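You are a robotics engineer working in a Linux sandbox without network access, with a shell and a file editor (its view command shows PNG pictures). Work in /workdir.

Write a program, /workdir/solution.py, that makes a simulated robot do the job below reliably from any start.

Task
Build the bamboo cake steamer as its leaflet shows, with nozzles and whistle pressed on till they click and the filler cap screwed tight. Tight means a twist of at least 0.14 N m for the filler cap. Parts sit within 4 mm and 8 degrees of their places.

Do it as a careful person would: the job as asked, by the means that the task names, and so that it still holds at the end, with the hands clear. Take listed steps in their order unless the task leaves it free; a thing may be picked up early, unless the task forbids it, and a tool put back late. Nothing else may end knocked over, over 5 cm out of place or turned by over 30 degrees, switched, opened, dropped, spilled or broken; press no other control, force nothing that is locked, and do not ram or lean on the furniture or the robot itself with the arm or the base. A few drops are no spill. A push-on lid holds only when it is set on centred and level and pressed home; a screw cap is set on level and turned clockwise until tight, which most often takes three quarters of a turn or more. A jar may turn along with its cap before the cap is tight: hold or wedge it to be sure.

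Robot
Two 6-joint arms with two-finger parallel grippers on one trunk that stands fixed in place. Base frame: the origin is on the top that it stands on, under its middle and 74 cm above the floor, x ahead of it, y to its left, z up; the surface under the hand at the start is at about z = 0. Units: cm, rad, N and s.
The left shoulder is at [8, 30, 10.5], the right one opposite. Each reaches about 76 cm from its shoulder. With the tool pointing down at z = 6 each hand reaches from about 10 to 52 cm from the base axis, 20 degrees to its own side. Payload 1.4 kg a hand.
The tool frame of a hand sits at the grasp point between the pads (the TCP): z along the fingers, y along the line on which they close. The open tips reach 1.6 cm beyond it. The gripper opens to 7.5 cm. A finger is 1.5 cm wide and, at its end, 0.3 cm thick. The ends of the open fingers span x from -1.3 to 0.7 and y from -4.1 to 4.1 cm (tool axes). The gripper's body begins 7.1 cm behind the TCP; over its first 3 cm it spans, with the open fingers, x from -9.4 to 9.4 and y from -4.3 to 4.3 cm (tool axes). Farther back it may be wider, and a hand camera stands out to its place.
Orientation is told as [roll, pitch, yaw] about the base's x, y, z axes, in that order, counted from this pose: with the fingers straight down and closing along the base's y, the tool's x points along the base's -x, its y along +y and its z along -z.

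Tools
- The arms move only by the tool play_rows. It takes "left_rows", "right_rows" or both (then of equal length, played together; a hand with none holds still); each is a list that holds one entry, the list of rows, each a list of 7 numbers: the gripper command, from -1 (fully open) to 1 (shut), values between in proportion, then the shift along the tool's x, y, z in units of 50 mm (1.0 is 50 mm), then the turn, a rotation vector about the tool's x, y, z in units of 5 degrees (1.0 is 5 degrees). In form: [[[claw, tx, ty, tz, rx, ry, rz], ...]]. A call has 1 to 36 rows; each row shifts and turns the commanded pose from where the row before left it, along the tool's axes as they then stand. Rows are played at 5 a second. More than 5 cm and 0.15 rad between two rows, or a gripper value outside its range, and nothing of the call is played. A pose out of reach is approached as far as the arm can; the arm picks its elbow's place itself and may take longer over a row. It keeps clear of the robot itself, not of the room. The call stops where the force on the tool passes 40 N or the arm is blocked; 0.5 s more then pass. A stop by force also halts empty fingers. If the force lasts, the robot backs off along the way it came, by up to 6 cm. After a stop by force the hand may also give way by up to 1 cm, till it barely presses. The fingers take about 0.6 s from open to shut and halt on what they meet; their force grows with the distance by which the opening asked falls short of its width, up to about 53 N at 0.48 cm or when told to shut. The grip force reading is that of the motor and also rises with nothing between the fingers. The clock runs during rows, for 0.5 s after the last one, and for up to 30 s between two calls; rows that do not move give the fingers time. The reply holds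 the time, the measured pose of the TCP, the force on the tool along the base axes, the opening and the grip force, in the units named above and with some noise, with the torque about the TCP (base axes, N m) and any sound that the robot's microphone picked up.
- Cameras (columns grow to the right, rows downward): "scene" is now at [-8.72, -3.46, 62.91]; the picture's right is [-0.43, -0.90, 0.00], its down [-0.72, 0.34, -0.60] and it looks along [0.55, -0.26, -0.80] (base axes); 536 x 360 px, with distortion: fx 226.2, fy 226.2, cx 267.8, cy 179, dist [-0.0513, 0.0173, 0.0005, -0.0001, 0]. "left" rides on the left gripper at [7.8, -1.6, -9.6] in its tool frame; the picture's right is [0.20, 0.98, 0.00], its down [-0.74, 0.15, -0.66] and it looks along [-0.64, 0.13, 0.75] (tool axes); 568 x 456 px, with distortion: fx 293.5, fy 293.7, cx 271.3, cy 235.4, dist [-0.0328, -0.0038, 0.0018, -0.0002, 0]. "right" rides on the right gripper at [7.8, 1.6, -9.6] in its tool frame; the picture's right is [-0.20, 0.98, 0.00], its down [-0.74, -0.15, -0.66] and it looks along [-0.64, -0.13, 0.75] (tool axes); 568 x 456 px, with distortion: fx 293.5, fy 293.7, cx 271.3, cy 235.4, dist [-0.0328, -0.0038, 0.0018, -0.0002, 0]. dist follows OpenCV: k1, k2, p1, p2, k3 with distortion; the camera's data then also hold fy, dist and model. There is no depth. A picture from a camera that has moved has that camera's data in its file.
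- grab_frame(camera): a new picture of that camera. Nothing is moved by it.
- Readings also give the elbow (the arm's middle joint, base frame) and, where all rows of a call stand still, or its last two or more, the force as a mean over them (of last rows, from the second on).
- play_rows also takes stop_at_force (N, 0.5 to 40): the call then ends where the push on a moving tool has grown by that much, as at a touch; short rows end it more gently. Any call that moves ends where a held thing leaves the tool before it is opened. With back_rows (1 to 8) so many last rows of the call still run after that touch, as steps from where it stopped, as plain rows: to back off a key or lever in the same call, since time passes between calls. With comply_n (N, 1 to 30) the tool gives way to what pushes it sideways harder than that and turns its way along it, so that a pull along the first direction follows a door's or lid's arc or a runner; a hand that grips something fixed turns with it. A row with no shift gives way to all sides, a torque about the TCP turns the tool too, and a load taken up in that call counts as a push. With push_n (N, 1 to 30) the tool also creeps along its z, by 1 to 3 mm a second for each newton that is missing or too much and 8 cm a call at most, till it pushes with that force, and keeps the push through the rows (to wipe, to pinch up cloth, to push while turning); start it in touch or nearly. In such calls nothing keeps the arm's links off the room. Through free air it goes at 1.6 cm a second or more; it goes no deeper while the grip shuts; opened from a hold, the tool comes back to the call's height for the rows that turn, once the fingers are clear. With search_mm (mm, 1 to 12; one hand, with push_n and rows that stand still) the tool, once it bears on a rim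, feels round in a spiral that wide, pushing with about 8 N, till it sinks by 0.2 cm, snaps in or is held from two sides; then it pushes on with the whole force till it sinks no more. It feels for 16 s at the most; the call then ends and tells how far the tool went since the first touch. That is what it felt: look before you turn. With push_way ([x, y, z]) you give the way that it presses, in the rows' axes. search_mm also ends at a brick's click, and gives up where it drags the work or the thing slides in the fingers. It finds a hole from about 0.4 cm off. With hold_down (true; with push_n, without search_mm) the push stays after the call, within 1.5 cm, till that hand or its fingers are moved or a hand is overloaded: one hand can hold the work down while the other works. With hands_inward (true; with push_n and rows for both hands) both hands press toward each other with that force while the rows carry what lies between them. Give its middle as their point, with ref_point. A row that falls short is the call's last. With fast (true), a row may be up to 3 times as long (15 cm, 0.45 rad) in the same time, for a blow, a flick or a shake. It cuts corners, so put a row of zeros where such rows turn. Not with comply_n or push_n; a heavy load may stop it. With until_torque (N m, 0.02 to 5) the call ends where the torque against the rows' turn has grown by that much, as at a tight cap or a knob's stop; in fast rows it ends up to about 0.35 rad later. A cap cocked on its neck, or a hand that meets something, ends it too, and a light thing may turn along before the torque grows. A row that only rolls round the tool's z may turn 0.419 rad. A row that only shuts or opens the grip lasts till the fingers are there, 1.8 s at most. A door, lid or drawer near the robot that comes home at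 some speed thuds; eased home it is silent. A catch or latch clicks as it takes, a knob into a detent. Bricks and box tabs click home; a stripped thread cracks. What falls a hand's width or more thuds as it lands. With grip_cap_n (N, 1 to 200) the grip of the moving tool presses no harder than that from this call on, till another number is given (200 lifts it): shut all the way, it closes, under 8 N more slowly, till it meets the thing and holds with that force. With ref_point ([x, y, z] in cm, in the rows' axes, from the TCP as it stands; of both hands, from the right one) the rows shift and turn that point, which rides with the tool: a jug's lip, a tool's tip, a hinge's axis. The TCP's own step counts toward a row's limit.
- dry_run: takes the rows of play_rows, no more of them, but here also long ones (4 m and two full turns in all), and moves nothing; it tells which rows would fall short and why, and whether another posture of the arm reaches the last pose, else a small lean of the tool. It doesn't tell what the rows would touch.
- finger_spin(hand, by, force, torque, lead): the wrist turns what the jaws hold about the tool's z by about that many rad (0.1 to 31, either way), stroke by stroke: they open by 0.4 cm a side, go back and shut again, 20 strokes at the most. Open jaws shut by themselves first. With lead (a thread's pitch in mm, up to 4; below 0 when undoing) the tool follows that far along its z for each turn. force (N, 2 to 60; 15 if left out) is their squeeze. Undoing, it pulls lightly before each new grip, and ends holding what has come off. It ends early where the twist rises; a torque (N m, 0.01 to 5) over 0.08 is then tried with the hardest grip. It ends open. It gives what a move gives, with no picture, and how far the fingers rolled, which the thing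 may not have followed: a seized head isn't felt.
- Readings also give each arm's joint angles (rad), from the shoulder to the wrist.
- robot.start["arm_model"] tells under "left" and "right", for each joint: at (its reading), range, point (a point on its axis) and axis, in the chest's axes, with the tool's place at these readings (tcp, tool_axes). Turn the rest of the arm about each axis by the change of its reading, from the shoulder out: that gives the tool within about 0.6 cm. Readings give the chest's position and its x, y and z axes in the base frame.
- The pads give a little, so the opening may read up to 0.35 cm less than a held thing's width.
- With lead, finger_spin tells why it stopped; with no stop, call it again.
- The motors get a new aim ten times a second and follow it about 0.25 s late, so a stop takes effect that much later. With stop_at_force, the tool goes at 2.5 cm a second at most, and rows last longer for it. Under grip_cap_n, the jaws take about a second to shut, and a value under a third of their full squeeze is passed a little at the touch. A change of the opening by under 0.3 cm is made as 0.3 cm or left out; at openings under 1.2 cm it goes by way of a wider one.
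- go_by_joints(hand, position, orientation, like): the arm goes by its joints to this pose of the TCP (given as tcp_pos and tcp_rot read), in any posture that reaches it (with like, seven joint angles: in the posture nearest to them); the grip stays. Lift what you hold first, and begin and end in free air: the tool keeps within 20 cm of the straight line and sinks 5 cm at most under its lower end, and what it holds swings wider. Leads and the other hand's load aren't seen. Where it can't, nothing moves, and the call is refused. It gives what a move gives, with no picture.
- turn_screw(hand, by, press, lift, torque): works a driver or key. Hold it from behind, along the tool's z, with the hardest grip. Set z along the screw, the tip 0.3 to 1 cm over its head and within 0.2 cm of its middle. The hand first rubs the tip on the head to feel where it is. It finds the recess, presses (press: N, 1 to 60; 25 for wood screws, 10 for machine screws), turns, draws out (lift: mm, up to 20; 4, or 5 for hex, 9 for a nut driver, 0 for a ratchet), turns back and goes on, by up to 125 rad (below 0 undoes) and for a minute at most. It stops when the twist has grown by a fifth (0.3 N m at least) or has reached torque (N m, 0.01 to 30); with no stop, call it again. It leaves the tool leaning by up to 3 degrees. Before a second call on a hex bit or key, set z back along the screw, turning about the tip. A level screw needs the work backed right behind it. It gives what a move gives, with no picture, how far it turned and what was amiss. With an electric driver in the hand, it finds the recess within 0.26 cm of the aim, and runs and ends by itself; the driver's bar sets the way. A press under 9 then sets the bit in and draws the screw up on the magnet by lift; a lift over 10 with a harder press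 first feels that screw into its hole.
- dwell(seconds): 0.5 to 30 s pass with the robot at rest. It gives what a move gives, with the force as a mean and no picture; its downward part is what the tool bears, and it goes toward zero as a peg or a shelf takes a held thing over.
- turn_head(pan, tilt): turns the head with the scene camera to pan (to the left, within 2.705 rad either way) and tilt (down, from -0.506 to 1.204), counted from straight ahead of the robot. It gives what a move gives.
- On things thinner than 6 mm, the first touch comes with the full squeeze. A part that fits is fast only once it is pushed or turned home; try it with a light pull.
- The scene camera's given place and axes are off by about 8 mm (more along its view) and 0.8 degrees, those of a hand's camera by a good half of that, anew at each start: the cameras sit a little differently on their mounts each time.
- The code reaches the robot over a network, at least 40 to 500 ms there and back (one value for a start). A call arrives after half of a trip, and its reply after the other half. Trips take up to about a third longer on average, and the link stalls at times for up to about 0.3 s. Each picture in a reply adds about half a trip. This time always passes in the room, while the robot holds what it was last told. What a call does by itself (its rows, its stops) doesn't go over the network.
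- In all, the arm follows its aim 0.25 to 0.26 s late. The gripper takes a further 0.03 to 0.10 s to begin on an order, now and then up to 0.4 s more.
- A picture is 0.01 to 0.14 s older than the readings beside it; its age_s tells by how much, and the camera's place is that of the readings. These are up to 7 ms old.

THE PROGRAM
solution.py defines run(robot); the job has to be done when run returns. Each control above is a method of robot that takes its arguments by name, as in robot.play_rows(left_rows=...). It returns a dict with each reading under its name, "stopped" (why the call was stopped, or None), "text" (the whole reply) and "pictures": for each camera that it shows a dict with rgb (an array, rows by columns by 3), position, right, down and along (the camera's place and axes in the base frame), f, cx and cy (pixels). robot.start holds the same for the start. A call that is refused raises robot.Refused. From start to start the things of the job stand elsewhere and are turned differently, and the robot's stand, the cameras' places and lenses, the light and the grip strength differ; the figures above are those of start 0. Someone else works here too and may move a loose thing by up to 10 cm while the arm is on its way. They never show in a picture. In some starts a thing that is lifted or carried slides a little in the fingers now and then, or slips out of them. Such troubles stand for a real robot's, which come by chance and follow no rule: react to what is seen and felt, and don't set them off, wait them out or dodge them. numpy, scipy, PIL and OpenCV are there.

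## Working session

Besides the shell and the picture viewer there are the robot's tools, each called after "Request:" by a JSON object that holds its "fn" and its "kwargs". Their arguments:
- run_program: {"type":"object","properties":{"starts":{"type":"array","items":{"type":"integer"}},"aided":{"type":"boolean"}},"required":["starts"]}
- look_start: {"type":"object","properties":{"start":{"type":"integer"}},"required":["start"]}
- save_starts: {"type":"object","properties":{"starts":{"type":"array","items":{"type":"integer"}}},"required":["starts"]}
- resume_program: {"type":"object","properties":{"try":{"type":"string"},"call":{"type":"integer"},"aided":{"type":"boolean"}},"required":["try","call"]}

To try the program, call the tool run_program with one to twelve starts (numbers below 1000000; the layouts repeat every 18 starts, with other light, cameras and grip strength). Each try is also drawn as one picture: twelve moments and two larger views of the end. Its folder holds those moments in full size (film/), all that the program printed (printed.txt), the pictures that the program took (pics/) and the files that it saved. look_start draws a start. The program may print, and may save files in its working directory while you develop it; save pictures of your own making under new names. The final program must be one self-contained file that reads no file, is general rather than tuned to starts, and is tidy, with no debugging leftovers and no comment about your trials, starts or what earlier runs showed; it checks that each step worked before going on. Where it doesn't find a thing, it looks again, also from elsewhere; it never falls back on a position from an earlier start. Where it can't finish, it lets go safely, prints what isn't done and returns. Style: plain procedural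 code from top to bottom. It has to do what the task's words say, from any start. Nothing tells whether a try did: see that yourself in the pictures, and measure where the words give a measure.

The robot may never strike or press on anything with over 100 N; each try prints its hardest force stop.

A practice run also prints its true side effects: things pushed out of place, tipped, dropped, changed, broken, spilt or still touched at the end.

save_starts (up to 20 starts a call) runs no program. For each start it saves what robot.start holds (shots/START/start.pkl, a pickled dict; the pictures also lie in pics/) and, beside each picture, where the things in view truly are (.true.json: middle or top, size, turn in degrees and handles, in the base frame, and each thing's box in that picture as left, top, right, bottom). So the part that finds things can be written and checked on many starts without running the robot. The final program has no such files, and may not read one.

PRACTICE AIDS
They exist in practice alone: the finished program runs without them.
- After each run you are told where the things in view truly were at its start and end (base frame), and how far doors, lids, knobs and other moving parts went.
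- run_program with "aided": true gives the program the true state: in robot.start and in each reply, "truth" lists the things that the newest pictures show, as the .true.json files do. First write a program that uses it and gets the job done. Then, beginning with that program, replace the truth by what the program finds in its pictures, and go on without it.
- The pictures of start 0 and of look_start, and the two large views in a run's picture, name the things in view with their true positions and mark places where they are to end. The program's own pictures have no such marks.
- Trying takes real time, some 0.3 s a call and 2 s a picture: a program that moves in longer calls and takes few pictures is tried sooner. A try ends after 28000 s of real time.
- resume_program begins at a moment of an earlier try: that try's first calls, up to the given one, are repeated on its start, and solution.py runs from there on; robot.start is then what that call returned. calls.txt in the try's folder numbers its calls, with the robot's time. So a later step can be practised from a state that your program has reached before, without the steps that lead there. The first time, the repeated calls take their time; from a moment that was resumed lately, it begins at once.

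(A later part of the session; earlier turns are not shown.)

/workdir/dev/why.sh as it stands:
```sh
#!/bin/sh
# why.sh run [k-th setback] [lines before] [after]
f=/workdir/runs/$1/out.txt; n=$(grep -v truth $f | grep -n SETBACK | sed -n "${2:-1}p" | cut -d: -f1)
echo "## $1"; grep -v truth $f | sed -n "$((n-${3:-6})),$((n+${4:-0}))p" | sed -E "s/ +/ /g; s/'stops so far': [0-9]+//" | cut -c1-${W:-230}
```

Request:
{"fn": "run_program", "kwargs": {"starts": [90,91,93,94,95,96,97,98,100,103,104,106], "aided": true}}

```text
start 90: the program ran to its end; ended at 1506 s after 714 calls; force stops 0; side effects: none; picture: runs/028_start90/film.png
truly, at the start (base frame, cm): steamer boiler middle [36.0, -33.8, 4.0], turned 176.0 degrees; steam deck middle [20.8, 1.5, 2.6], turned -83.0 degrees; sieve cup middle [12.2, -49.2, 1.6], turned -105.0 degrees; bamboo tube middle [34.4, 14.0, 3.5], turned -83.0 degrees; tube stopper middle [40.3, -49.2, 2.0], turned -90.0 degrees; sieve cup middle [32.3, -56.4, 2.0], turned -90.0 degrees; bamboo tube middle [35.3, 6.9, 3.5], turned -83.0 degrees; tube stopper middle [40.3, -56.4, 2.0], turned -90.0 degrees; sieve cup middle [14.3, -62.0, 1.6], turned -72.0 degrees; bamboo tube middle [36.1, -0.3, 3.5], turned -83.0 degrees; tube stopper middle [40.3, -63.6, 2.0], turned -90.0 degrees; sieve cup middle [32.3, -70.8, 2.0], turned -90.0 degrees; bamboo tube middle [50.9, -15.2, 3.1], turned 93.0 degrees; tube stopper middle [40.3, -70.8, 2.0], turned -90.0 degrees; push rod middle [48.1, -68.0, 4.5], turned -90.0 degrees; steam nozzle middle [26.2, -47.0, 2.0], turned 55.0 degrees
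truly, at the end (base frame, cm): steamer boiler middle [36.0, -33.7, 4.0], turned 176.0 degrees; steam deck middle [36.0, -33.8, 9.4], turned 176.0 degrees; sieve cup middle [33.0, -29.9, 11.5], turned 42.0 degrees; bamboo tube middle [33.0, -29.9, 15.0], turned -86.0 degrees; tube stopper middle [39.6, -30.4, 18.9], turned 146.0 degrees; sieve cup middle [26.5, -29.4, 11.5], turned -45.0 degrees; bamboo tube middle [46.2, -30.8, 15.0], turned -149.0 degrees; tube stopper middle [26.5, -29.4, 18.9], turned -55.0 degrees; sieve cup middle [39.6, -30.4, 11.5], turned 49.0 degrees; bamboo tube middle [26.4, -29.4, 15.0], turned -86.0 degrees; tube stopper middle [46.2, -30.9, 18.9], turned -47.0 degrees; sieve cup middle [46.1, -30.9, 11.5], turned -46.0 degrees; bamboo tube middle [39.5, -30.4, 15.0], turned 34.0 degrees; tube stopper middle [33.1, -29.9, 18.9], turned 3.0 degrees; push rod middle [30.6, -38.1, 12.4], turned -94.0 degrees; steam nozzle middle [39.6, -30.4, 9.9], turned 86.0 degrees
Setback: the nozzle has slipped out of the fingers
Setback: the cup has slipped out of the fingers
Setback: the stopper has slipped out of the fingers
Setback: the stopper does not lie as it seemed to
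Setback: things have changed round the stopper
The steamer is built.

start 91: the program ran to its end; ended at 2417 s after 938 calls; force stops 8, the hardest at 61 N; side effects: none; picture: runs/028_start91/film.png
truly, at the start (base frame, cm): steamer boiler middle [35.5, 18.1, 4.0], turned -89.0 degrees; steam deck middle [26.0, 49.0, 2.6], turned -88.0 degrees; sieve cup middle [32.3, -4.2, 2.0], turned -90.0 degrees; bamboo tube middle [40.7, 60.2, 3.5], turned -88.0 degrees; tube stopper middle [40.3, -4.2, 2.0], turned -90.0 degrees; sieve cup middle [16.4, -0.4, 1.6], turned -56.0 degrees; bamboo tube middle [40.9, 53.0, 3.5], turned -88.0 degrees; tube stopper middle [40.3, -11.4, 2.0], turned -90.0 degrees; sieve cup middle [25.2, -13.5, 2.0], turned 1.0 degrees; bamboo tube middle [41.1, 45.8, 3.5], turned -88.0 degrees; tube stopper middle [40.3, -18.6, 2.0], turned -90.0 degrees; sieve cup middle [32.3, -25.8, 2.0], turned -90.0 degrees; bamboo tube middle [47.7, 18.4, 3.1], turned 177.0 degrees; tube stopper middle [40.3, -25.8, 2.0], turned -90.0 degrees; push rod middle [48.1, -23.0, 4.5], turned -90.0 degrees; steam nozzle middle [31.8, -14.5, 2.0], turned 20.0 degrees
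truly, at the end (base frame, cm): steamer boiler middle [35.5, 18.1, 4.0], turned -89.0 degrees; steam deck middle [35.3, 18.3, 9.4], turned -89.0 degrees; sieve cup middle [32.3, -4.2, 2.0], turned -90.0 degrees; bamboo tube middle [40.7, 60.2, 3.5], turned -88.0 degrees; tube stopper middle [40.3, -4.2, 2.0], turned -90.0 degrees; sieve cup middle [16.4, -0.4, 1.6], turned -56.0 degrees; bamboo tube middle [40.9, 53.0, 3.5], turned -88.0 degrees; tube stopper middle [40.3, -11.4, 2.0], turned -90.0 degrees; sieve cup middle [25.2, -13.5, 2.0], turned 1.0 degrees; bamboo tube middle [41.1, 45.8, 3.5], turned -88.0 degrees; tube stopper middle [40.3, -18.6, 2.0], turned -90.0 degrees; sieve cup middle [32.3, -25.8, 2.0], turned -90.0 degrees; bamboo tube middle [51.6, 17.0, 3.4], turned 180.0 degrees; tube stopper middle [40.3, -25.8, 2.0], turned -90.0 degrees; push rod middle [48.1, -23.0, 4.5], turned -90.0 degrees; steam nozzle middle [31.8, -14.5, 2.0], turned 20.0 degrees
Setback: the tube has slipped out of the fingers
Setback: the tube does not lie as it seemed to
Setback: the cap has slipped out of the fingers
Setback: the cap has slipped out of the fingers
Setback: a cap is nowhere to be seen
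Setback: a cap is nowhere to be seen
Setback: a cap is nowhere to be seen
Setback: the tube does not lie as it seemed to
Setback: a cap is nowhere to be seen
Setback: a cap is nowhere to be seen
Setback: the cap does not lie as it seemed to
Setback: a cap is nowhere to be seen
Setback: the tube does not lie as it seemed to
Setback: a cap is nowhere to be seen
Setback: a move was cut short
solution.py:1419: RuntimeWarning: invalid value encountered in arccos
  tilts = np.arccos(-poses[..., 2, 2])
Setback: a move was cut short
Setback: a move was cut short
Setback: a move was cut short
Setback: a move was cut short
Setback: a move was cut short
Setback: the arm fell short of its goal
Setback: a move was cut short
Setback: a move was cut short
Setback: no arm gets at the fallen cap
Setback: a cap is nowhere to be seen
Setback: a cap is nowhere to be seen
Not done: cap, tightening, nozzle, nozzle, nozzle, nozzle, rod, cup, cup, cup, cup, tube, tube, tube, tube, stopper, stopper, stopper, stopper

start 93: the program ran to its end; ended at 1193 s after 637 calls; force stops 0; side effects: none; picture: runs/028_start93/film.png
truly, at the start (base frame, cm): steamer boiler middle [31.7, 12.3, 4.0], turned 92.0 degrees; steam deck middle [24.5, 44.4, 2.6], turned -94.0 degrees; sieve cup middle [32.3, -9.2, 2.0], turned -90.0 degrees; bamboo tube middle [40.3, 54.1, 3.5], turned -94.0 degrees; tube stopper middle [40.3, -9.2, 2.0], turned -90.0 degrees; sieve cup middle [32.3, -16.4, 2.0], turned -90.0 degrees; bamboo tube middle [39.7, 46.9, 3.5], turned -94.0 degrees; tube stopper middle [40.3, -16.4, 2.0], turned -90.0 degrees; sieve cup middle [32.3, -23.6, 2.0], turned -90.0 degrees; bamboo tube middle [39.2, 39.7, 3.5], turned -94.0 degrees; tube stopper middle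 [40.3, -23.6, 2.0], turned -90.0 degrees; sieve cup middle [32.3, -30.8, 2.0], turned -90.0 degrees; bamboo tube middle [45.1, 10.2, 3.1], turned -165.0 degrees; tube stopper middle [40.3, -30.8, 2.0], turned -90.0 degrees; push rod middle [48.1, -28.0, 4.5], turned -90.0 degrees; steam nozzle middle [18.9, -6.1, 1.6], turned 72.0 degrees
truly, at the end (base frame, cm): steamer boiler middle [31.8, 12.3, 4.0], turned 92.0 degrees; steam deck middle [31.8, 12.4, 9.4], turned -88.0 degrees; sieve cup middle [28.2, 9.0, 11.5], turned -72.0 degrees; bamboo tube middle [28.4, 2.5, 15.0], turned 178.0 degrees; tube stopper middle [28.4, 2.5, 18.9], turned -105.0 degrees; sieve cup middle [28.4, 2.4, 11.5], turned -70.0 degrees; bamboo tube middle [27.8, 22.2, 15.0], turned 57.0 degrees; tube stopper middle [27.9, 22.1, 18.9], turned -20.0 degrees; sieve cup middle [28.0, 22.1, 11.5], turned -127.0 degrees; bamboo tube middle [28.2, 8.9, 15.0], turned -162.0 degrees; tube stopper middle [28.2, 9.0, 18.9], turned -121.0 degrees; sieve cup middle [28.1, 15.6, 11.5], turned -80.0 degrees; bamboo tube middle [28.0, 15.7, 15.0], turned -58.0 degrees; tube stopper middle [28.1, 15.7, 18.9], turned -81.0 degrees; push rod middle [36.7, 7.5, 12.4], turned -43.0 degrees; steam nozzle middle [27.9, 22.2, 9.9], turned 83.0 degrees
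Setback: the cap has slipped out of the fingers
Setback: things have changed round the nozzle
Setback: the cup has slipped out of the fingers
Setback: things have changed round the cup
Setback: things have changed round the cup
Setback: the cup does not lie as it seemed to
Setback: the cup does not lie as it seemed to
Setback: things have changed round the cup
Setback: the tube has slipped out of the fingers
The steamer is built.

start 94: the program ran to its end; ended at 2448 s after 1167 calls; force stops 0; side effects: none; picture: runs/028_start94/film.png
truly, at the start (base frame, cm): steamer boiler middle [32.1, 6.0, 4.0], turned 149.0 degrees; steam deck middle [22.1, 42.8, 2.6], turned -92.0 degrees; sieve cup middle [27.3, -14.2, 2.0], turned -90.0 degrees; bamboo tube middle [37.4, 53.2, 3.5], turned -92.0 degrees; tube stopper middle [35.3, -14.2, 2.0], turned -90.0 degrees; sieve cup middle [9.8, -15.1, 1.6], turned -8.0 degrees; bamboo tube middle [37.2, 46.0, 3.5], turned -92.0 degrees; tube stopper middle [35.3, -21.4, 2.0], turned -90.0 degrees; sieve cup middle [27.6, -27.2, 2.0], turned 82.0 degrees; bamboo tube middle [37.0, 38.8, 3.5], turned -92.0 degrees; tube stopper middle [35.3, -28.6, 2.0], turned -90.0 degrees; sieve cup middle [27.3, -35.8, 2.0], turned -90.0 degrees; bamboo tube middle [40.8, 33.2, 3.5], turned -82.0 degrees; tube stopper middle [35.3, -35.8, 2.0], turned -90.0 degrees; push rod middle [43.1, -33.0, 4.5], turned -90.0 degrees; steam nozzle middle [24.1, -20.8, 2.0], turned 29.0 degrees
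truly, at the end (base frame, cm): steamer boiler middle [32.1, 6.0, 4.0], turned 149.0 degrees; steam deck middle [32.1, 6.2, 9.4], turned 149.0 degrees; sieve cup middle [42.4, 4.2, 11.5], turned -101.0 degrees; bamboo tube middle [42.5, 4.3, 15.0], turned -122.0 degrees; tube stopper middle [33.1, 0.0, 9.9], turned -74.0 degrees; sieve cup middle [36.8, 7.7, 11.5], turned 34.0 degrees; bamboo tube middle [25.4, 14.4, 15.0], turned -164.0 degrees; tube stopper middle [31.2, 11.0, 18.9], turned -21.0 degrees; sieve cup middle [31.1, 11.0, 11.5], turned 115.0 degrees; bamboo tube middle [31.2, 11.0, 15.0], turned -150.0 degrees; tube stopper middle [42.6, 4.3, 18.9], turned -58.0 degrees; sieve cup middle [25.4, 14.4, 11.5], turned -15.0 degrees; bamboo tube middle [36.9, 7.7, 15.0], turned -124.0 degrees; tube stopper middle [37.0, 7.7, 18.9], turned -37.0 degrees; push rod middle [25.2, 4.6, 12.4], turned -26.0 degrees; steam nozzle middle [25.4, 14.4, 9.9], turned 91.0 degrees
Setback: the fingers did not get round the nozzle
Setback: there is no clear way for the arm
Setback: the fingers did not get round the nozzle
Setback: there is no clear way for the arm
Setback: the cup has slipped out of the fingers
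Setback: the tube has slipped out of the fingers
Setback: a move was cut short
Setback: the stopper has slipped out of the fingers
Setback: a stopper is nowhere to be seen
Setback: a stopper is nowhere to be seen
Setback: a stopper is nowhere to be seen
Setback: a stopper is nowhere to be seen
Setback: a stopper is nowhere to be seen
Setback: a stopper is nowhere to be seen
Not done: stopper

start 95: the program ran to its end; ended at 2330 s after 1267 calls; force stops 1, the hardest at 40 N; side effects: none; picture: runs/028_start95/film.png
truly, at the start (base frame, cm): steamer boiler middle [33.9, 15.9, 4.0], turned -92.0 degrees; steam deck middle [26.6, 48.8, 2.6], turned -83.0 degrees; sieve cup middle [11.9, -7.2, 1.6], turned -101.0 degrees; bamboo tube middle [40.1, 61.5, 3.5], turned -83.0 degrees; tube stopper middle [40.3, -4.2, 2.0], turned -90.0 degrees; sieve cup middle [31.0, -15.7, 2.0], turned 103.0 degrees; bamboo tube middle [41.0, 54.3, 3.5], turned -83.0 degrees; tube stopper middle [40.3, -11.4, 2.0], turned -90.0 degrees; sieve cup middle [17.6, -18.5, 1.6], turned 110.0 degrees; bamboo tube middle [41.9, 47.2, 3.5], turned -83.0 degrees; tube stopper middle [40.3, -18.6, 2.0], turned -90.0 degrees; sieve cup middle [32.3, -25.8, 2.0], turned -90.0 degrees; bamboo tube middle [50.6, 16.0, 3.1], turned 108.0 degrees; tube stopper middle [40.3, -25.8, 2.0], turned -90.0 degrees; push rod middle [48.1, -23.0, 4.5], turned -90.0 degrees; steam nozzle middle [31.9, -8.3, 2.0], turned -79.0 degrees
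truly, at the end (base frame, cm): steamer boiler middle [33.9, 15.9, 4.0], turned -92.0 degrees; steam deck middle [33.9, 15.9, 9.4], turned 87.0 degrees; sieve cup middle [11.9, -7.2, 1.6], turned -101.0 degrees; bamboo tube middle [40.1, 61.5, 3.5], turned -83.0 degrees; tube stopper middle [41.6, -5.7, 2.0], turned -92.0 degrees; sieve cup middle [31.7, -16.7, 2.0], turned 101.0 degrees; bamboo tube middle [41.0, 54.4, 3.5], turned -83.0 degrees; tube stopper middle [41.0, -12.8, 2.0], turned -92.0 degrees; sieve cup middle [17.6, -18.5, 1.6], turned 110.0 degrees; bamboo tube middle [41.9, 47.2, 3.5], turned -83.0 degrees; tube stopper middle [41.0, -20.1, 2.0], turned -93.0 degrees; sieve cup middle [32.3, -26.8, 2.0], turned -93.0 degrees; bamboo tube middle [50.6, 16.0, 3.1], turned 108.0 degrees; tube stopper middle [40.2, -27.2, 2.0], turned -93.0 degrees; push rod middle [48.6, -36.3, 1.0], turned -5.0 degrees; steam nozzle middle [37.3, 12.4, 9.9], turned -77.0 degrees
Setback: the nozzle has slipped out of the fingers
Setback: the rod has slipped out of the fingers
Setback: the rod has slipped out of the fingers
Setback: things have changed round the rod
Setback: the rod does not lie as it seemed to
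Not done: rod, cup, cup, cup, cup, tube, tube, tube, tube, stopper, stopper, stopper, stopper

start 96: the program ran to its end; ended at 1122 s after 642 calls; force stops 0; side effects: none; picture: runs/028_start96/film.png
truly, at the start (base frame, cm): steamer boiler middle [27.4, 11.1, 4.0], turned 152.0 degrees; steam deck middle [24.3, 46.9, 2.6], turned -92.0 degrees; sieve cup middle [32.4, -12.6, 2.0], turned 136.0 degrees; bamboo tube middle [39.7, 57.1, 3.5], turned -92.0 degrees; tube stopper middle [40.3, -9.2, 2.0], turned -90.0 degrees; sieve cup middle [10.1, -13.9, 1.6], turned -10.0 degrees; bamboo tube middle [39.5, 49.9, 3.5], turned -92.0 degrees; tube stopper middle [40.3, -16.4, 2.0], turned -90.0 degrees; sieve cup middle [17.4, -12.9, 1.6], turned -168.0 degrees; bamboo tube middle [39.2, 42.7, 3.5], turned -92.0 degrees; tube stopper middle [40.3, -23.6, 2.0], turned -90.0 degrees; sieve cup middle [32.3, -30.8, 2.0], turned -90.0 degrees; bamboo tube middle [48.0, 24.5, 3.1], turned -38.0 degrees; tube stopper middle [40.3, -30.8, 2.0], turned -90.0 degrees; push rod middle [48.1, -28.0, 4.5], turned -90.0 degrees; steam nozzle middle [30.7, -22.2, 2.0], turned 92.0 degrees
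truly, at the end (base frame, cm): steamer boiler middle [27.4, 11.1, 4.0], turned 152.0 degrees; steam deck middle [27.3, 11.2, 9.4], turned -29.0 degrees; sieve cup middle [22.8, 9.7, 11.5], turned 164.0 degrees; bamboo tube middle [28.7, 6.5, 15.0], turned 151.0 degrees; tube stopper middle [28.6, 6.5, 18.9], turned -64.0 degrees; sieve cup middle [17.0, 12.9, 11.5], turned 57.0 degrees; bamboo tube middle [34.3, 3.3, 15.0], turned 151.0 degrees; tube stopper middle [22.8, 9.8, 18.9], turned -39.0 degrees; sieve cup middle [34.3, 3.3, 11.5], turned 177.0 degrees; bamboo tube middle [22.9, 9.8, 15.0], turned -115.0 degrees; tube stopper middle [17.0, 13.0, 18.9], turned -27.0 degrees; sieve cup middle [28.5, 6.5, 11.5], turned -30.0 degrees; bamboo tube middle [17.1, 12.9, 15.0], turned -76.0 degrees; tube stopper middle [34.3, 3.3, 18.9], turned -39.0 degrees; push rod middle [34.1, 12.9, 12.4], turned -27.0 degrees; steam nozzle middle [28.5, 6.5, 9.9], turned 139.0 degrees
Setback: things have changed round the nozzle
Setback: the tube has slipped out of the fingers
Setback: things have changed round the tube
Setback: the tube has slipped out of the fingers
Setback: the fingers did not get round the tube
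Setback: the tube has slipped out of the fingers
The steamer is built.

start 97: the program ran to its end; ended at 1481 s after 697 calls; force stops 2, the hardest at 40 N; side effects: none; picture: runs/028_start97/film.png
truly, at the start (base frame, cm): steamer boiler middle [29.8, -24.2, 4.0], turned -9.0 degrees; steam deck middle [26.7, 5.2, 2.6], turned -83.0 degrees; sieve cup middle [28.4, -46.9, 2.0], turned 95.0 degrees; bamboo tube middle [40.2, 17.8, 3.5], turned -83.0 degrees; tube stopper middle [40.3, -49.2, 2.0], turned -90.0 degrees; sieve cup middle [9.1, -47.7, 1.6], turned -161.0 degrees; bamboo tube middle [41.1, 10.6, 3.5], turned -83.0 degrees; tube stopper middle [40.3, -56.4, 2.0], turned -90.0 degrees; sieve cup middle [16.8, -68.7, 1.6], turned -169.0 degrees; bamboo tube middle [42.0, 3.5, 3.5], turned -83.0 degrees; tube stopper middle [40.3, -63.6, 2.0], turned -90.0 degrees; sieve cup middle [32.3, -70.8, 2.0], turned -90.0 degrees; bamboo tube middle [39.5, -4.1, 3.5], turned 123.0 degrees; tube stopper middle [40.3, -70.8, 2.0], turned -90.0 degrees; push rod middle [48.1, -68.0, 4.5], turned -90.0 degrees; steam nozzle middle [21.8, -50.4, 2.0], turned -30.0 degrees
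truly, at the end (base frame, cm): steamer boiler middle [29.7, -23.5, 4.0], turned -12.0 degrees; steam deck middle [29.8, -23.4, 9.4], turned 168.0 degrees; sieve cup middle [27.4, -19.2, 11.5], turned 119.0 degrees; bamboo tube middle [21.0, -17.8, 15.0], turned -132.0 degrees; tube stopper middle [33.7, -20.5, 18.9], turned -56.0 degrees; sieve cup middle [33.8, -20.5, 11.5], turned -11.0 degrees; bamboo tube middle [40.3, -21.9, 15.0], turned -117.0 degrees; tube stopper middle [20.9, -17.8, 18.9], turned 65.0 degrees; sieve cup middle [40.2, -21.9, 11.5], turned -60.0 degrees; bamboo tube middle [27.3, -19.1, 15.0], turned -25.0 degrees; tube stopper middle [40.4, -22.0, 18.9], turned -23.0 degrees; sieve cup middle [20.9, -17.8, 11.5], turned -50.0 degrees; bamboo tube middle [33.7, -20.4, 15.0], turned 99.0 degrees; tube stopper middle [27.3, -19.1, 18.9], turned 29.0 degrees; push rod middle [23.9, -27.0, 12.4], turned -51.0 degrees; steam nozzle middle [27.3, -19.2, 9.9], turned 47.0 degrees
Setback: things have changed round the cup
Setback: a move was cut short
Setback: a move was cut short
Setback: the arm fell short of its goal
Setback: no arm gets at the fallen cup
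Setback: no arm gets at the fallen cup
Setback: the cup has slipped out of the fingers
Setback: the tube has slipped out of the fingers
Setback: the stopper has slipped out of the fingers
The steamer is built.

start 98: the program ran to its end; ended at 1240 s after 573 calls; force stops 0; side effects: none; picture: runs/028_start98/film.png
truly, at the start (base frame, cm): steamer boiler middle [31.9, -20.3, 4.0], turned -173.0 degrees; steam deck middle [29.1, 14.5, 2.6], turned -84.0 degrees; sieve cup middle [28.1, -39.3, 2.0], turned -122.0 degrees; bamboo tube middle [43.0, 26.7, 3.5], turned -84.0 degrees; tube stopper middle [40.3, -39.2, 2.0], turned -90.0 degrees; sieve cup middle [32.3, -46.4, 2.0], turned -90.0 degrees; bamboo tube middle [43.7, 19.5, 3.5], turned -84.0 degrees; tube stopper middle [40.3, -46.4, 2.0], turned -90.0 degrees; sieve cup middle [25.5, -55.2, 2.0], turned -1.0 degrees; bamboo tube middle [44.4, 12.4, 3.5], turned -84.0 degrees; tube stopper middle [40.3, -53.6, 2.0], turned -90.0 degrees; sieve cup middle [32.3, -60.8, 2.0], turned -90.0 degrees; bamboo tube middle [45.1, 5.2, 3.5], turned -84.0 degrees; tube stopper middle [40.3, -60.8, 2.0], turned -90.0 degrees; push rod middle [48.1, -58.0, 4.5], turned -90.0 degrees; steam nozzle middle [31.3, -51.6, 2.0], turned -98.0 degrees
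truly, at the end (base frame, cm): steamer boiler middle [31.9, -20.3, 4.0], turned -173.0 degrees; steam deck middle [31.9, -20.3, 9.4], turned -174.0 degrees; sieve cup middle [21.7, -17.7, 11.5], turned -62.0 degrees; bamboo tube middle [28.4, -17.0, 15.0], turned -163.0 degrees; tube stopper middle [34.9, -16.3, 18.9], turned -5.0 degrees; sieve cup middle [41.4, -15.6, 11.5], turned -27.0 degrees; bamboo tube middle [34.9, -16.4, 15.0], turned -18.0 degrees; tube stopper middle [21.8, -17.8, 18.9], turned -4.0 degrees; sieve cup middle [34.9, -16.3, 11.5], turned 78.0 degrees; bamboo tube middle [21.7, -17.8, 15.0], turned -71.0 degrees; tube stopper middle [28.4, -16.9, 18.9], turned -2.0 degrees; sieve cup middle [28.3, -17.1, 11.5], turned 58.0 degrees; bamboo tube middle [41.4, -15.6, 15.0], turned -89.0 degrees; tube stopper middle [41.4, -15.6, 18.9], turned -60.0 degrees; push rod middle [27.5, -25.6, 12.4], turned -40.0 degrees; steam nozzle middle [41.4, -15.6, 9.9], turned 1.0 degrees
Setback: the cup has slipped out of the fingers
Setback: the tube has slipped out of the fingers
Setback: the stopper has slipped out of the fingers
The steamer is built.

start 100: the program ran to its end; ended at 1137 s after 617 calls; force stops 0; side effects: none; picture: runs/028_start100/film.png
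truly, at the start (base frame, cm): steamer boiler middle [34.8, 10.6, 4.0], turned 162.0 degrees; steam deck middle [27.9, 45.6, 2.6], turned -96.0 degrees; sieve cup middle [30.9, -8.2, 2.0], turned -70.0 degrees; bamboo tube middle [43.8, 54.9, 3.5], turned -96.0 degrees; tube stopper middle [40.3, -9.2, 2.0], turned -90.0 degrees; sieve cup middle [32.2, -22.2, 2.0], turned -73.0 degrees; bamboo tube middle [43.1, 47.7, 3.5], turned -96.0 degrees; tube stopper middle [40.3, -16.4, 2.0], turned -90.0 degrees; sieve cup middle [10.2, -7.5, 1.6], turned 141.0 degrees; bamboo tube middle [42.4, 40.6, 3.5], turned -96.0 degrees; tube stopper middle [40.3, -23.6, 2.0], turned -90.0 degrees; sieve cup middle [32.3, -30.8, 2.0], turned -90.0 degrees; bamboo tube middle [38.5, 27.1, 3.1], turned -2.0 degrees; tube stopper middle [40.3, -30.8, 2.0], turned -90.0 degrees; push rod middle [48.1, -28.0, 4.5], turned -90.0 degrees; steam nozzle middle [23.1, -12.2, 2.0], turned -42.0 degrees
truly, at the end (base frame, cm): steamer boiler middle [34.8, 10.6, 4.0], turned 162.0 degrees; steam deck middle [35.0, 10.7, 9.4], turned -18.0 degrees; sieve cup middle [43.3, 4.3, 11.5], turned -37.0 degrees; bamboo tube middle [24.4, 10.4, 15.0], turned 148.0 degrees; tube stopper middle [30.8, 8.4, 18.9], turned -58.0 degrees; sieve cup middle [24.5, 10.4, 11.5], turned -96.0 degrees; bamboo tube middle [37.0, 6.3, 15.0], turned 159.0 degrees; tube stopper middle [37.0, 6.3, 18.9], turned -59.0 degrees; sieve cup middle [30.8, 8.3, 11.5], turned 134.0 degrees; bamboo tube middle [43.4, 4.4, 15.0], turned -67.0 degrees; tube stopper middle [43.4, 4.4, 18.9], turned -61.0 degrees; sieve cup middle [37.1, 6.3, 11.5], turned -76.0 degrees; bamboo tube middle [30.8, 8.4, 15.0], turned -87.0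 degrees; tube stopper middle [24.4, 10.4, 18.9], turned -27.0 degrees; push rod middle [41.2, 13.8, 12.4], turned 30.0 degrees; steam nozzle middle [30.8, 8.3, 9.9], turned -124.0 degrees
Setback: the nozzle has slipped out of the fingers
Setback: the tube has slipped out of the fingers
Setback: the stopper has slipped out of the fingers
The steamer is built.

start 103: the program ran to its end; ended at 1266 s after 700 calls; force stops 0; side effects: none; picture: runs/028_start103/film.png
truly, at the start (base frame, cm): steamer boiler middle [28.6, 12.1, 4.0], turned 4.0 degrees; steam deck middle [28.0, 44.7, 2.6], turned -98.0 degrees; sieve cup middle [32.3, -9.2, 2.0], turned -90.0 degrees; bamboo tube middle [44.4, 53.3, 3.5], turned -98.0 degrees; tube stopper middle [40.3, -9.2, 2.0], turned -90.0 degrees; sieve cup middle [25.5, -8.9, 2.0], turned -8.0 degrees; bamboo tube middle [43.4, 46.2, 3.5], turned -98.0 degrees; tube stopper middle [40.3, -16.4, 2.0], turned -90.0 degrees; sieve cup middle [17.7, -20.1, 1.6], turned 0.0 degrees; bamboo tube middle [42.4, 39.0, 3.5], turned -98.0 degrees; tube stopper middle [40.3, -23.6, 2.0], turned -90.0 degrees; sieve cup middle [32.3, -30.8, 2.0], turned -90.0 degrees; bamboo tube middle [48.4, 23.0, 3.1], turned -165.0 degrees; tube stopper middle [40.3, -30.8, 2.0], turned -90.0 degrees; push rod middle [48.1, -28.0, 4.5], turned -90.0 degrees; steam nozzle middle [4.9, -12.0, 1.6], turned -145.0 degrees
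truly, at the end (base frame, cm): steamer boiler middle [28.6, 12.1, 4.0], turned 4.0 degrees; steam deck middle [28.5, 12.1, 9.4], turned -176.0 degrees; sieve cup middle [31.6, 16.0, 11.5], turned 163.0 degrees; bamboo tube middle [31.6, 16.0, 15.0], turned 140.0 degrees; tube stopper middle [38.2, 16.4, 18.9], turned -111.0 degrees; sieve cup middle [25.0, 15.6, 11.5], turned 4.0 degrees; bamboo tube middle [25.2, 15.7, 15.0], turned -108.0 degrees; tube stopper middle [31.6, 16.0, 18.9], turned -114.0 degrees; sieve cup middle [38.2, 16.4, 11.5], turned 56.0 degrees; bamboo tube middle [38.1, 16.4, 15.0], turned 44.0 degrees; tube stopper middle [25.3, 15.8, 18.9], turned -36.0 degrees; sieve cup middle [18.5, 15.1, 11.5], turned -17.0 degrees; bamboo tube middle [18.4, 15.2, 15.0], turned -141.0 degrees; tube stopper middle [18.5, 15.2, 18.9], turned -16.0 degrees; push rod middle [23.9, 7.0, 12.4], turned -25.0 degrees; steam nozzle middle [31.6, 15.9, 9.9], turned -48.0 degrees
Setback: the cap has slipped out of the fingers
Setback: things have changed round the nozzle
Setback: a move was cut short
Setback: the tube has slipped out of the fingers
Setback: the tube has slipped out of the fingers
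Setback: the tube does not lie as it seemed to
The steamer is built.

start 104: the program ran to its end; ended at 1117 s after 601 calls; force stops 0; side effects: none; picture: runs/028_start104/film.png
truly, at the start (base frame, cm): steamer boiler middle [23.3, 16.9, 4.0], turned 84.0 degrees; steam deck middle [21.4, 51.0, 2.6], turned -84.0 degrees; sieve cup middle [19.2, -17.6, 2.0], turned -155.0 degrees; bamboo tube middle [35.2, 63.3, 3.5], turned -84.0 degrees; tube stopper middle [35.3, -4.2, 2.0], turned -90.0 degrees; sieve cup middle [27.3, -11.4, 2.0], turned -90.0 degrees; tube stopper middle [35.3, -11.4, 2.0], turned -90.0 degrees; sieve cup middle [26.6, -18.0, 2.0], turned 76.0 degrees; bamboo tube middle [36.7, 49.0, 3.5], turned -84.0 degrees; tube stopper middle [35.3, -18.6, 2.0], turned -90.0 degrees; sieve cup middle [27.3, -25.8, 2.0], turned -90.0 degrees; bamboo tube middle [41.7, 20.1, 3.1], turned -91.0 degrees; tube stopper middle [35.3, -25.8, 2.0], turned -90.0 degrees; push rod middle [43.1, -23.0, 4.5], turned -90.0 degrees; steam nozzle middle [25.7, -4.9, 2.0], turned -117.0 degrees; steam nozzle middle [10.0, -8.9, 1.6], turned -137.0 degrees
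truly, at the end (base frame, cm): steamer boiler middle [23.2, 16.9, 4.0], turned 83.0 degrees; steam deck middle [23.2, 17.0, 9.4], turned 82.0 degrees; sieve cup middle [28.1, 26.3, 11.5], turned -146.0 degrees; bamboo tube middle [27.2, 19.9, 15.0], turned -119.0 degrees; tube stopper middle [26.4, 13.2, 18.9], turned -69.0 degrees; sieve cup middle [27.2, 19.8, 11.5], turned -40.0 degrees; bamboo tube middle [26.3, 13.2, 15.0], turned 108.0 degrees; tube stopper middle [28.1, 26.4, 18.9], turned -10.0 degrees; sieve cup middle [25.5, 6.7, 11.5], turned 108.0 degrees; bamboo tube middle [28.0, 26.4, 15.0], turned -97.0 degrees; tube stopper middle [27.3, 19.8, 18.9], turned -22.0 degrees; sieve cup middle [26.3, 13.3, 11.5], turned -7.0 degrees; bamboo tube middle [25.4, 6.7, 15.0], turned -54.0 degrees; tube stopper middle [25.5, 6.7, 18.9], turned -40.0 degrees; push rod middle [19.0, 22.6, 12.4], turned -20.0 degrees; steam nozzle middle [26.3, 13.2, 9.9], turned -103.0 degrees
Setback: the cap has slipped out of the fingers
Setback: the tube has slipped out of the fingers
Setback: the tube has slipped out of the fingers
The steamer is built.

start 106: the program ran to its end; ended at 1182 s after 655 calls; force stops 0; side effects: none; picture: runs/028_start106/film.png
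truly, at the start (base frame, cm): steamer boiler middle [30.1, 17.3, 4.0], turned -91.0 degrees; steam deck middle [16.4, 52.0, 2.6], turned -90.0 degrees; sieve cup middle [9.7, -1.4, 1.6], turned -84.0 degrees; bamboo tube middle [31.4, 62.8, 3.5], turned -90.0 degrees; tube stopper middle [35.3, -4.2, 2.0], turned -90.0 degrees; sieve cup middle [19.9, -10.6, 2.0], turned -118.0 degrees; bamboo tube middle [31.4, 55.6, 3.5], turned -90.0 degrees; tube stopper middle [35.3, -11.4, 2.0], turned -90.0 degrees; sieve cup middle [23.9, -18.0, 2.0], turned -177.0 degrees; bamboo tube middle [31.4, 48.4, 3.5], turned -90.0 degrees; tube stopper middle [35.3, -18.6, 2.0], turned -90.0 degrees; sieve cup middle [27.3, -25.8, 2.0], turned -90.0 degrees; bamboo tube middle [44.6, 21.0, 3.1], turned -85.0 degrees; tube stopper middle [35.3, -25.8, 2.0], turned -90.0 degrees; push rod middle [43.1, -23.0, 4.5], turned -90.0 degrees; steam nozzle middle [7.7, -8.3, 1.6], turned -136.0 degrees
truly, at the end (base frame, cm): steamer boiler middle [30.1, 17.3, 4.0], turned -91.0 degrees; steam deck middle [30.1, 17.4, 9.4], turned 88.0 degrees; sieve cup middle [33.5, 7.4, 11.5], turned 46.0 degrees; bamboo tube middle [33.5, 7.5, 15.0], turned 173.0 degrees; tube stopper middle [33.8, 20.6, 18.9], turned -66.0 degrees; sieve cup middle [33.8, 20.6, 11.5], turned -67.0 degrees; bamboo tube middle [33.6, 13.9, 15.0], turned -174.0 degrees; tube stopper middle [33.7, 14.0, 18.9], turned -50.0 degrees; sieve cup middle [33.7, 14.0, 11.5], turned -149.0 degrees; bamboo tube middle [33.8, 20.5, 15.0], turned -152.0 degrees; tube stopper middle [34.0, 27.1, 18.9], turned 18.0 degrees; sieve cup middle [34.0, 27.2, 11.5], turned -52.0 degrees; bamboo tube middle [34.0, 27.1, 15.0],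 turned -25.0 degrees; tube stopper middle [33.7, 7.5, 18.9], turned -49.0 degrees; push rod middle [25.5, 22.5, 12.4], turned -22.0 degrees; steam nozzle middle [33.8, 20.6, 9.9], turned -47.0 degrees
Setback: things have changed round the cap
Setback: the cap has slipped out of the fingers
Setback: the tube has slipped out of the fingers
Setback: the tube has slipped out of the fingers
The steamer is built.
```

```bash
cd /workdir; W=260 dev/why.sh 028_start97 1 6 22
```

```text
## 028_start97
 trail [-0.04 -0.1 0.03] [0.03 0.1 0.17] tool (49.60 -18.90 14.72 y-24 l165.1) 
 #69 LOOK right cup20:54/3 cup16:12/14 cup16:13/6 lost: []
 TAKE right cup20 (53.25 -16.97 1.42 y-23 l56.3) grip (54.68 -17.56 3.52 y-23 l156.0)
 #71 t195 play r n7 [53.25, -16.3, 8.25] F [0.1, 0.0, -0.2] M [0.05, 0.02, -0.03] o 6.7 g 0.0 
 trail [ 0.04 -0.21 0.03] [0.03 0.19 0.23] tool (52.86 -16.99 7.36 y-23 l156.2) 
 #72 LOOK right cup20:23/16 cup20:28/10 cup16:8/4 cup16:8/2 ?cup16:-24 lost: ['cup16', 'cup20']
 SETBACK things have changed round the cup
#74 t218 play r n27 [9.07, -64.36, 27.22] F [0.2, -0.1, 0.3] M [0.02, 0.0, -0.02] o 7.51 g 0.1 
 trail [ 0.05 -0.09 0.06] [-0.01 0.05 -0.24] tool (9.00 -64.58 27.36 y-85 l145.0) 
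#75 LOOK scene dec1:68/0 boi0:92/0 cup8:62/0 tub5:89/0 tub13:84/0 tub9:84/0 tub17:84/0 sto6:63/0 sto10:63/0 sto18:62/0 cap2:76/0 noz15:50/0 rod3:50/0 whi4:45/0 ?cup16:-14 lost: ['cup16', 'cup20']
HUNT cup16
 #76 LOOK scene dec1:67/0 boi0:92/0 cup8:59/0 tub5:90/0 tub13:85/0 tub9:85/0 tub17:84/0 sto6:64/0 sto10:63/0 sto18:62/0 cap2:76/0 noz15:52/0 rod3:51/0 whi4:44/0 ?cup16:-15 lost: ['cup16', 'cup20']
 #78 t228 play r n21 [48.37, -29.58, 13.71] F [-0.6, 0.2, 0.0] M [-0.05, 0.0, 0.01] o 7.51 g 0.0 
 trail [ 0.03 -0.02 0.05] [ 0.02 -0.03 0.02] tool (48.10 -30.05 13.42 y-97 l175.0) 
 #79 LOOK right boi0:96/7 sto6:69/4 cap2:71/2 ?cup16:-26 lost: ['cup16', 'cup20']
 #81 t247 play r n12 [48.49, -24.78, 13.16] F [1.1, 1.0, -0.9] M [-0.04, 0.02, 0.02] o 7.51 g 0.1 
 trail [ 0.02 -0.02 -0.02] [ 0.09 0.23 -0.11] tool (48.18 -25.34 13.06 y-49 l165.3) 
 #82 LOOK right boi0:84/4 sto6:70/0 +cup16:14(40.33 -26.94 2.20 y-9 l85.9) ?cup20:-11 lost: ['cup20']
==== STANDUP call 82
 #84 t273 play r n25 [42.9, -29.07, 15.77] F [0.2, 0.8, -0.2] M [0.04, -0.02, 0.02] o 7.51 g 0.1 
 trail [ 0.08 -0.13 -0.11] [ 0.07 0.09 -0.05] tool (42.54 -29.63 15.76 y85 l175.1) 
 #85 LOOK right boi0:89/12 cup16:54/1 tub5:81/9 +cup20:14(40.84 -23.57 2.30 y-9 l87.5) lost: []
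 TAKE right cup16 (40.33 -26.93 2.18 y-9 l86.1) grip (42.66 -27.31 3.23 y-9 l176.0)
 WAY True [2.94 0. 2.89]
 #87 t293 play r n20 [40.84, -26.61, 9.16] F [-1.7, -0.2, -0.8] M [-0.03, 0.02, 0.0] o 6.7 g 0.0 stopped in row 19 (right hand): the force on the tool passed its limit at 40 N (the readings are from after the stop) {'stops so far': '1, the hardest at 40 N'}
 trail [0. 0. 0.] [0. 0. 0.] tool (40.55 -27.15 9.29 y-9 l177.0) 
 SETBACK a move was cut short
#89 t299 play r n22 [9.32, -64.43, 27.3] F [-0.3, -1.3, 0.5] M [0.02, 0.03, -0.01] o 7.51 g 0.1 {'stops so far': '1, the hardest at 40 N'}
 trail [ 0.06 -0.02 -0.11] [ 0.15 -0.15 -0.07] tool (9.12 -64.37 27.18 y-85 l145.2) 
```

```bash
cd /workdir && grep -E "LOOK|====|HUNT" runs/028_start97/out.txt | head -32 | sed -E 's/ [a-z]{3}[0-9]+:[0-9]+\/[0-9]+//g' | cut -c1-220 | tail -n 30; python3 dev/ov.py 028_start97 3 0.9 76 69 82 85
```

```text
#17 LOOK left rec[0, np.float64(5.0), np.float64(4.0), np.float64(4.0), np.float64(-0.7), np.float64(4.0)] ?sto10:-100 ?noz7:-100 ?rod3:-100 ?cup8:-100 ?whi4:-100 lost: ['rod3', 'whi4', 'noz7', 'cup8', 'sto10', 'noz11', 
#20 LOOK left rec[0, np.float64(3.0), np.float64(2.0), np.float64(2.0)] ?sto10:-100 ?noz7:-100 ?rod3:-37 ?cup8:-31 ?whi4:-19 lost: ['rod3', 'whi4', 'noz7', 'cup8', 'sto10', 'noz11', 'cup12', 'sto14', 'noz15', 'cup16', 's
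#23 LOOK left rec[0, np.float64(0.9), np.float64(0.9)] ?sto10:-100 +noz7:7(21.47 -51.35 0.40 y-0 l0.0) ?noz11:-17 ?rod3:-100 +cup8:20(28.17 -47.76 0.40 y-0 l0.0) ?cup12:-41 ?whi4:-20 lost: ['rod3', 'whi4', 'sto10', 'noz1
#26 LOOK left rec[0, np.float64(-0.1)] ?sto10:-100 ?noz11:-100 ?rod3:-100 ?cup12:-100 ?whi4:-7 lost: ['rod3', 'whi4', 'sto10', 'noz11', 'cup12', 'sto14', 'noz15', 'cup16', 'sto18', 'noz19', 'cup20']
HUNT: unseen left boiler
#30 LOOK scene +sto10:18(40.15 -57.12 0.40 y-0 l0.0) ?sto14:-100 ?noz11:-100 +rod3:12(47.94 -68.71 0.40 y-0 l0.0) ?cup12:-15 ?whi4:-4 lost: ['whi4', 'noz11', 'cup12', 'sto14', 'noz15', 'cup16', 'sto18', 'noz19', 'cup20']
#34 LOOK left rec[0, np.float64(-0.1)] ?sto14:-100 ?noz11:-100 ?cup12:-19 ?whi4:-6 lost: ['whi4', 'noz11', 'cup12', 'sto14', 'noz15', 'cup16', 'sto18', 'noz19', 'cup20']
HUNT: unseen left boiler
#36 LOOK left rec[0, np.float64(-0.1)] ?sto14:-100 ?noz11:-100 ?cup12:-19 ?whi4:-9 lost: ['whi4', 'noz11', 'cup12', 'sto14', 'noz15', 'cup16', 'sto18', 'noz19', 'cup20']
#42 LOOK right rec[0, np.float64(2.9), np.float64(3.0), np.float64(3.0), np.float64(2.9)] ?sto14:-17 +noz11:26(27.19 -59.78 0.40 y-0 l0.0) +noz15:21(32.60 -59.45 0.40 y0 l0.0) +noz19:10(24.97 -71.43 0.40 y0 l0.0) +cup12:
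#45 LOOK right rec[0, np.float64(5.0), np.float64(4.9), np.float64(4.9), np.float64(4.9), np.float64(4.9), np.float64(4.9)] +sto14:23(40.14 -71.40 0.40 y0 l0.0) ?sto18:-100 ?cup16:-31 +whi4:0(48.02 -58.56 0.40 y-0 l0.0) 
#48 LOOK right rec[0, np.float64(-0.2)] ?sto18:-100 +cup16:2(48.91 -27.35 0.00 y0 l0.0) ?cup20:-20 lost: ['sto18', 'cup20']
HUNT: unseen right boiler
#51 LOOK scene ?sto18:-100 ?cup20:-14 lost: ['sto18', 'cup20']
#54 LOOK right rec[0, np.float64(-0.1)] ?sto18:-100 ?cup20:-17 lost: ['sto18', 'cup20']
HUNT: unseen right boiler
#57 LOOK right rec[0, np.float64(2.9), np.float64(3.0), np.float64(3.0), np.float64(2.9)] ?sto18:-100 ?cup20:-30 lost: ['sto18', 'cup20']
#59 LOOK right rec[0, np.float64(2.9), np.float64(3.0), np.float64(3.0), np.float64(3.0)] ?sto18:-100 ?cup20:-30 lost: ['sto18', 'cup20']
HUNT sto18
 #62 LOOK scene cup16:-1/0 +sto18:17(40.15 -64.16 0.40 y-0 l0.0) ?cup20:-12 lost: ['cup20']
HUNT cup20
 #63 LOOK scene ?cup20:-14 lost: ['cup20']
 #66 LOOK right +cup20:3(53.47 -17.00 1.35 y-23 l56.5) lost: []
==== STANDUP call 66
 #69 LOOK right lost: []
  #72 LOOK right ?cup16:-24 lost: ['cup16', 'cup20']
#75 LOOK scene ?cup16:-14 lost: ['cup16', 'cup20']
HUNT cup16
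 #76 LOOK scene ?cup16:-15 lost: ['cup16', 'cup20']
 #79 LOOK right ?cup16:-26 lost: ['cup16', 'cup20']
```

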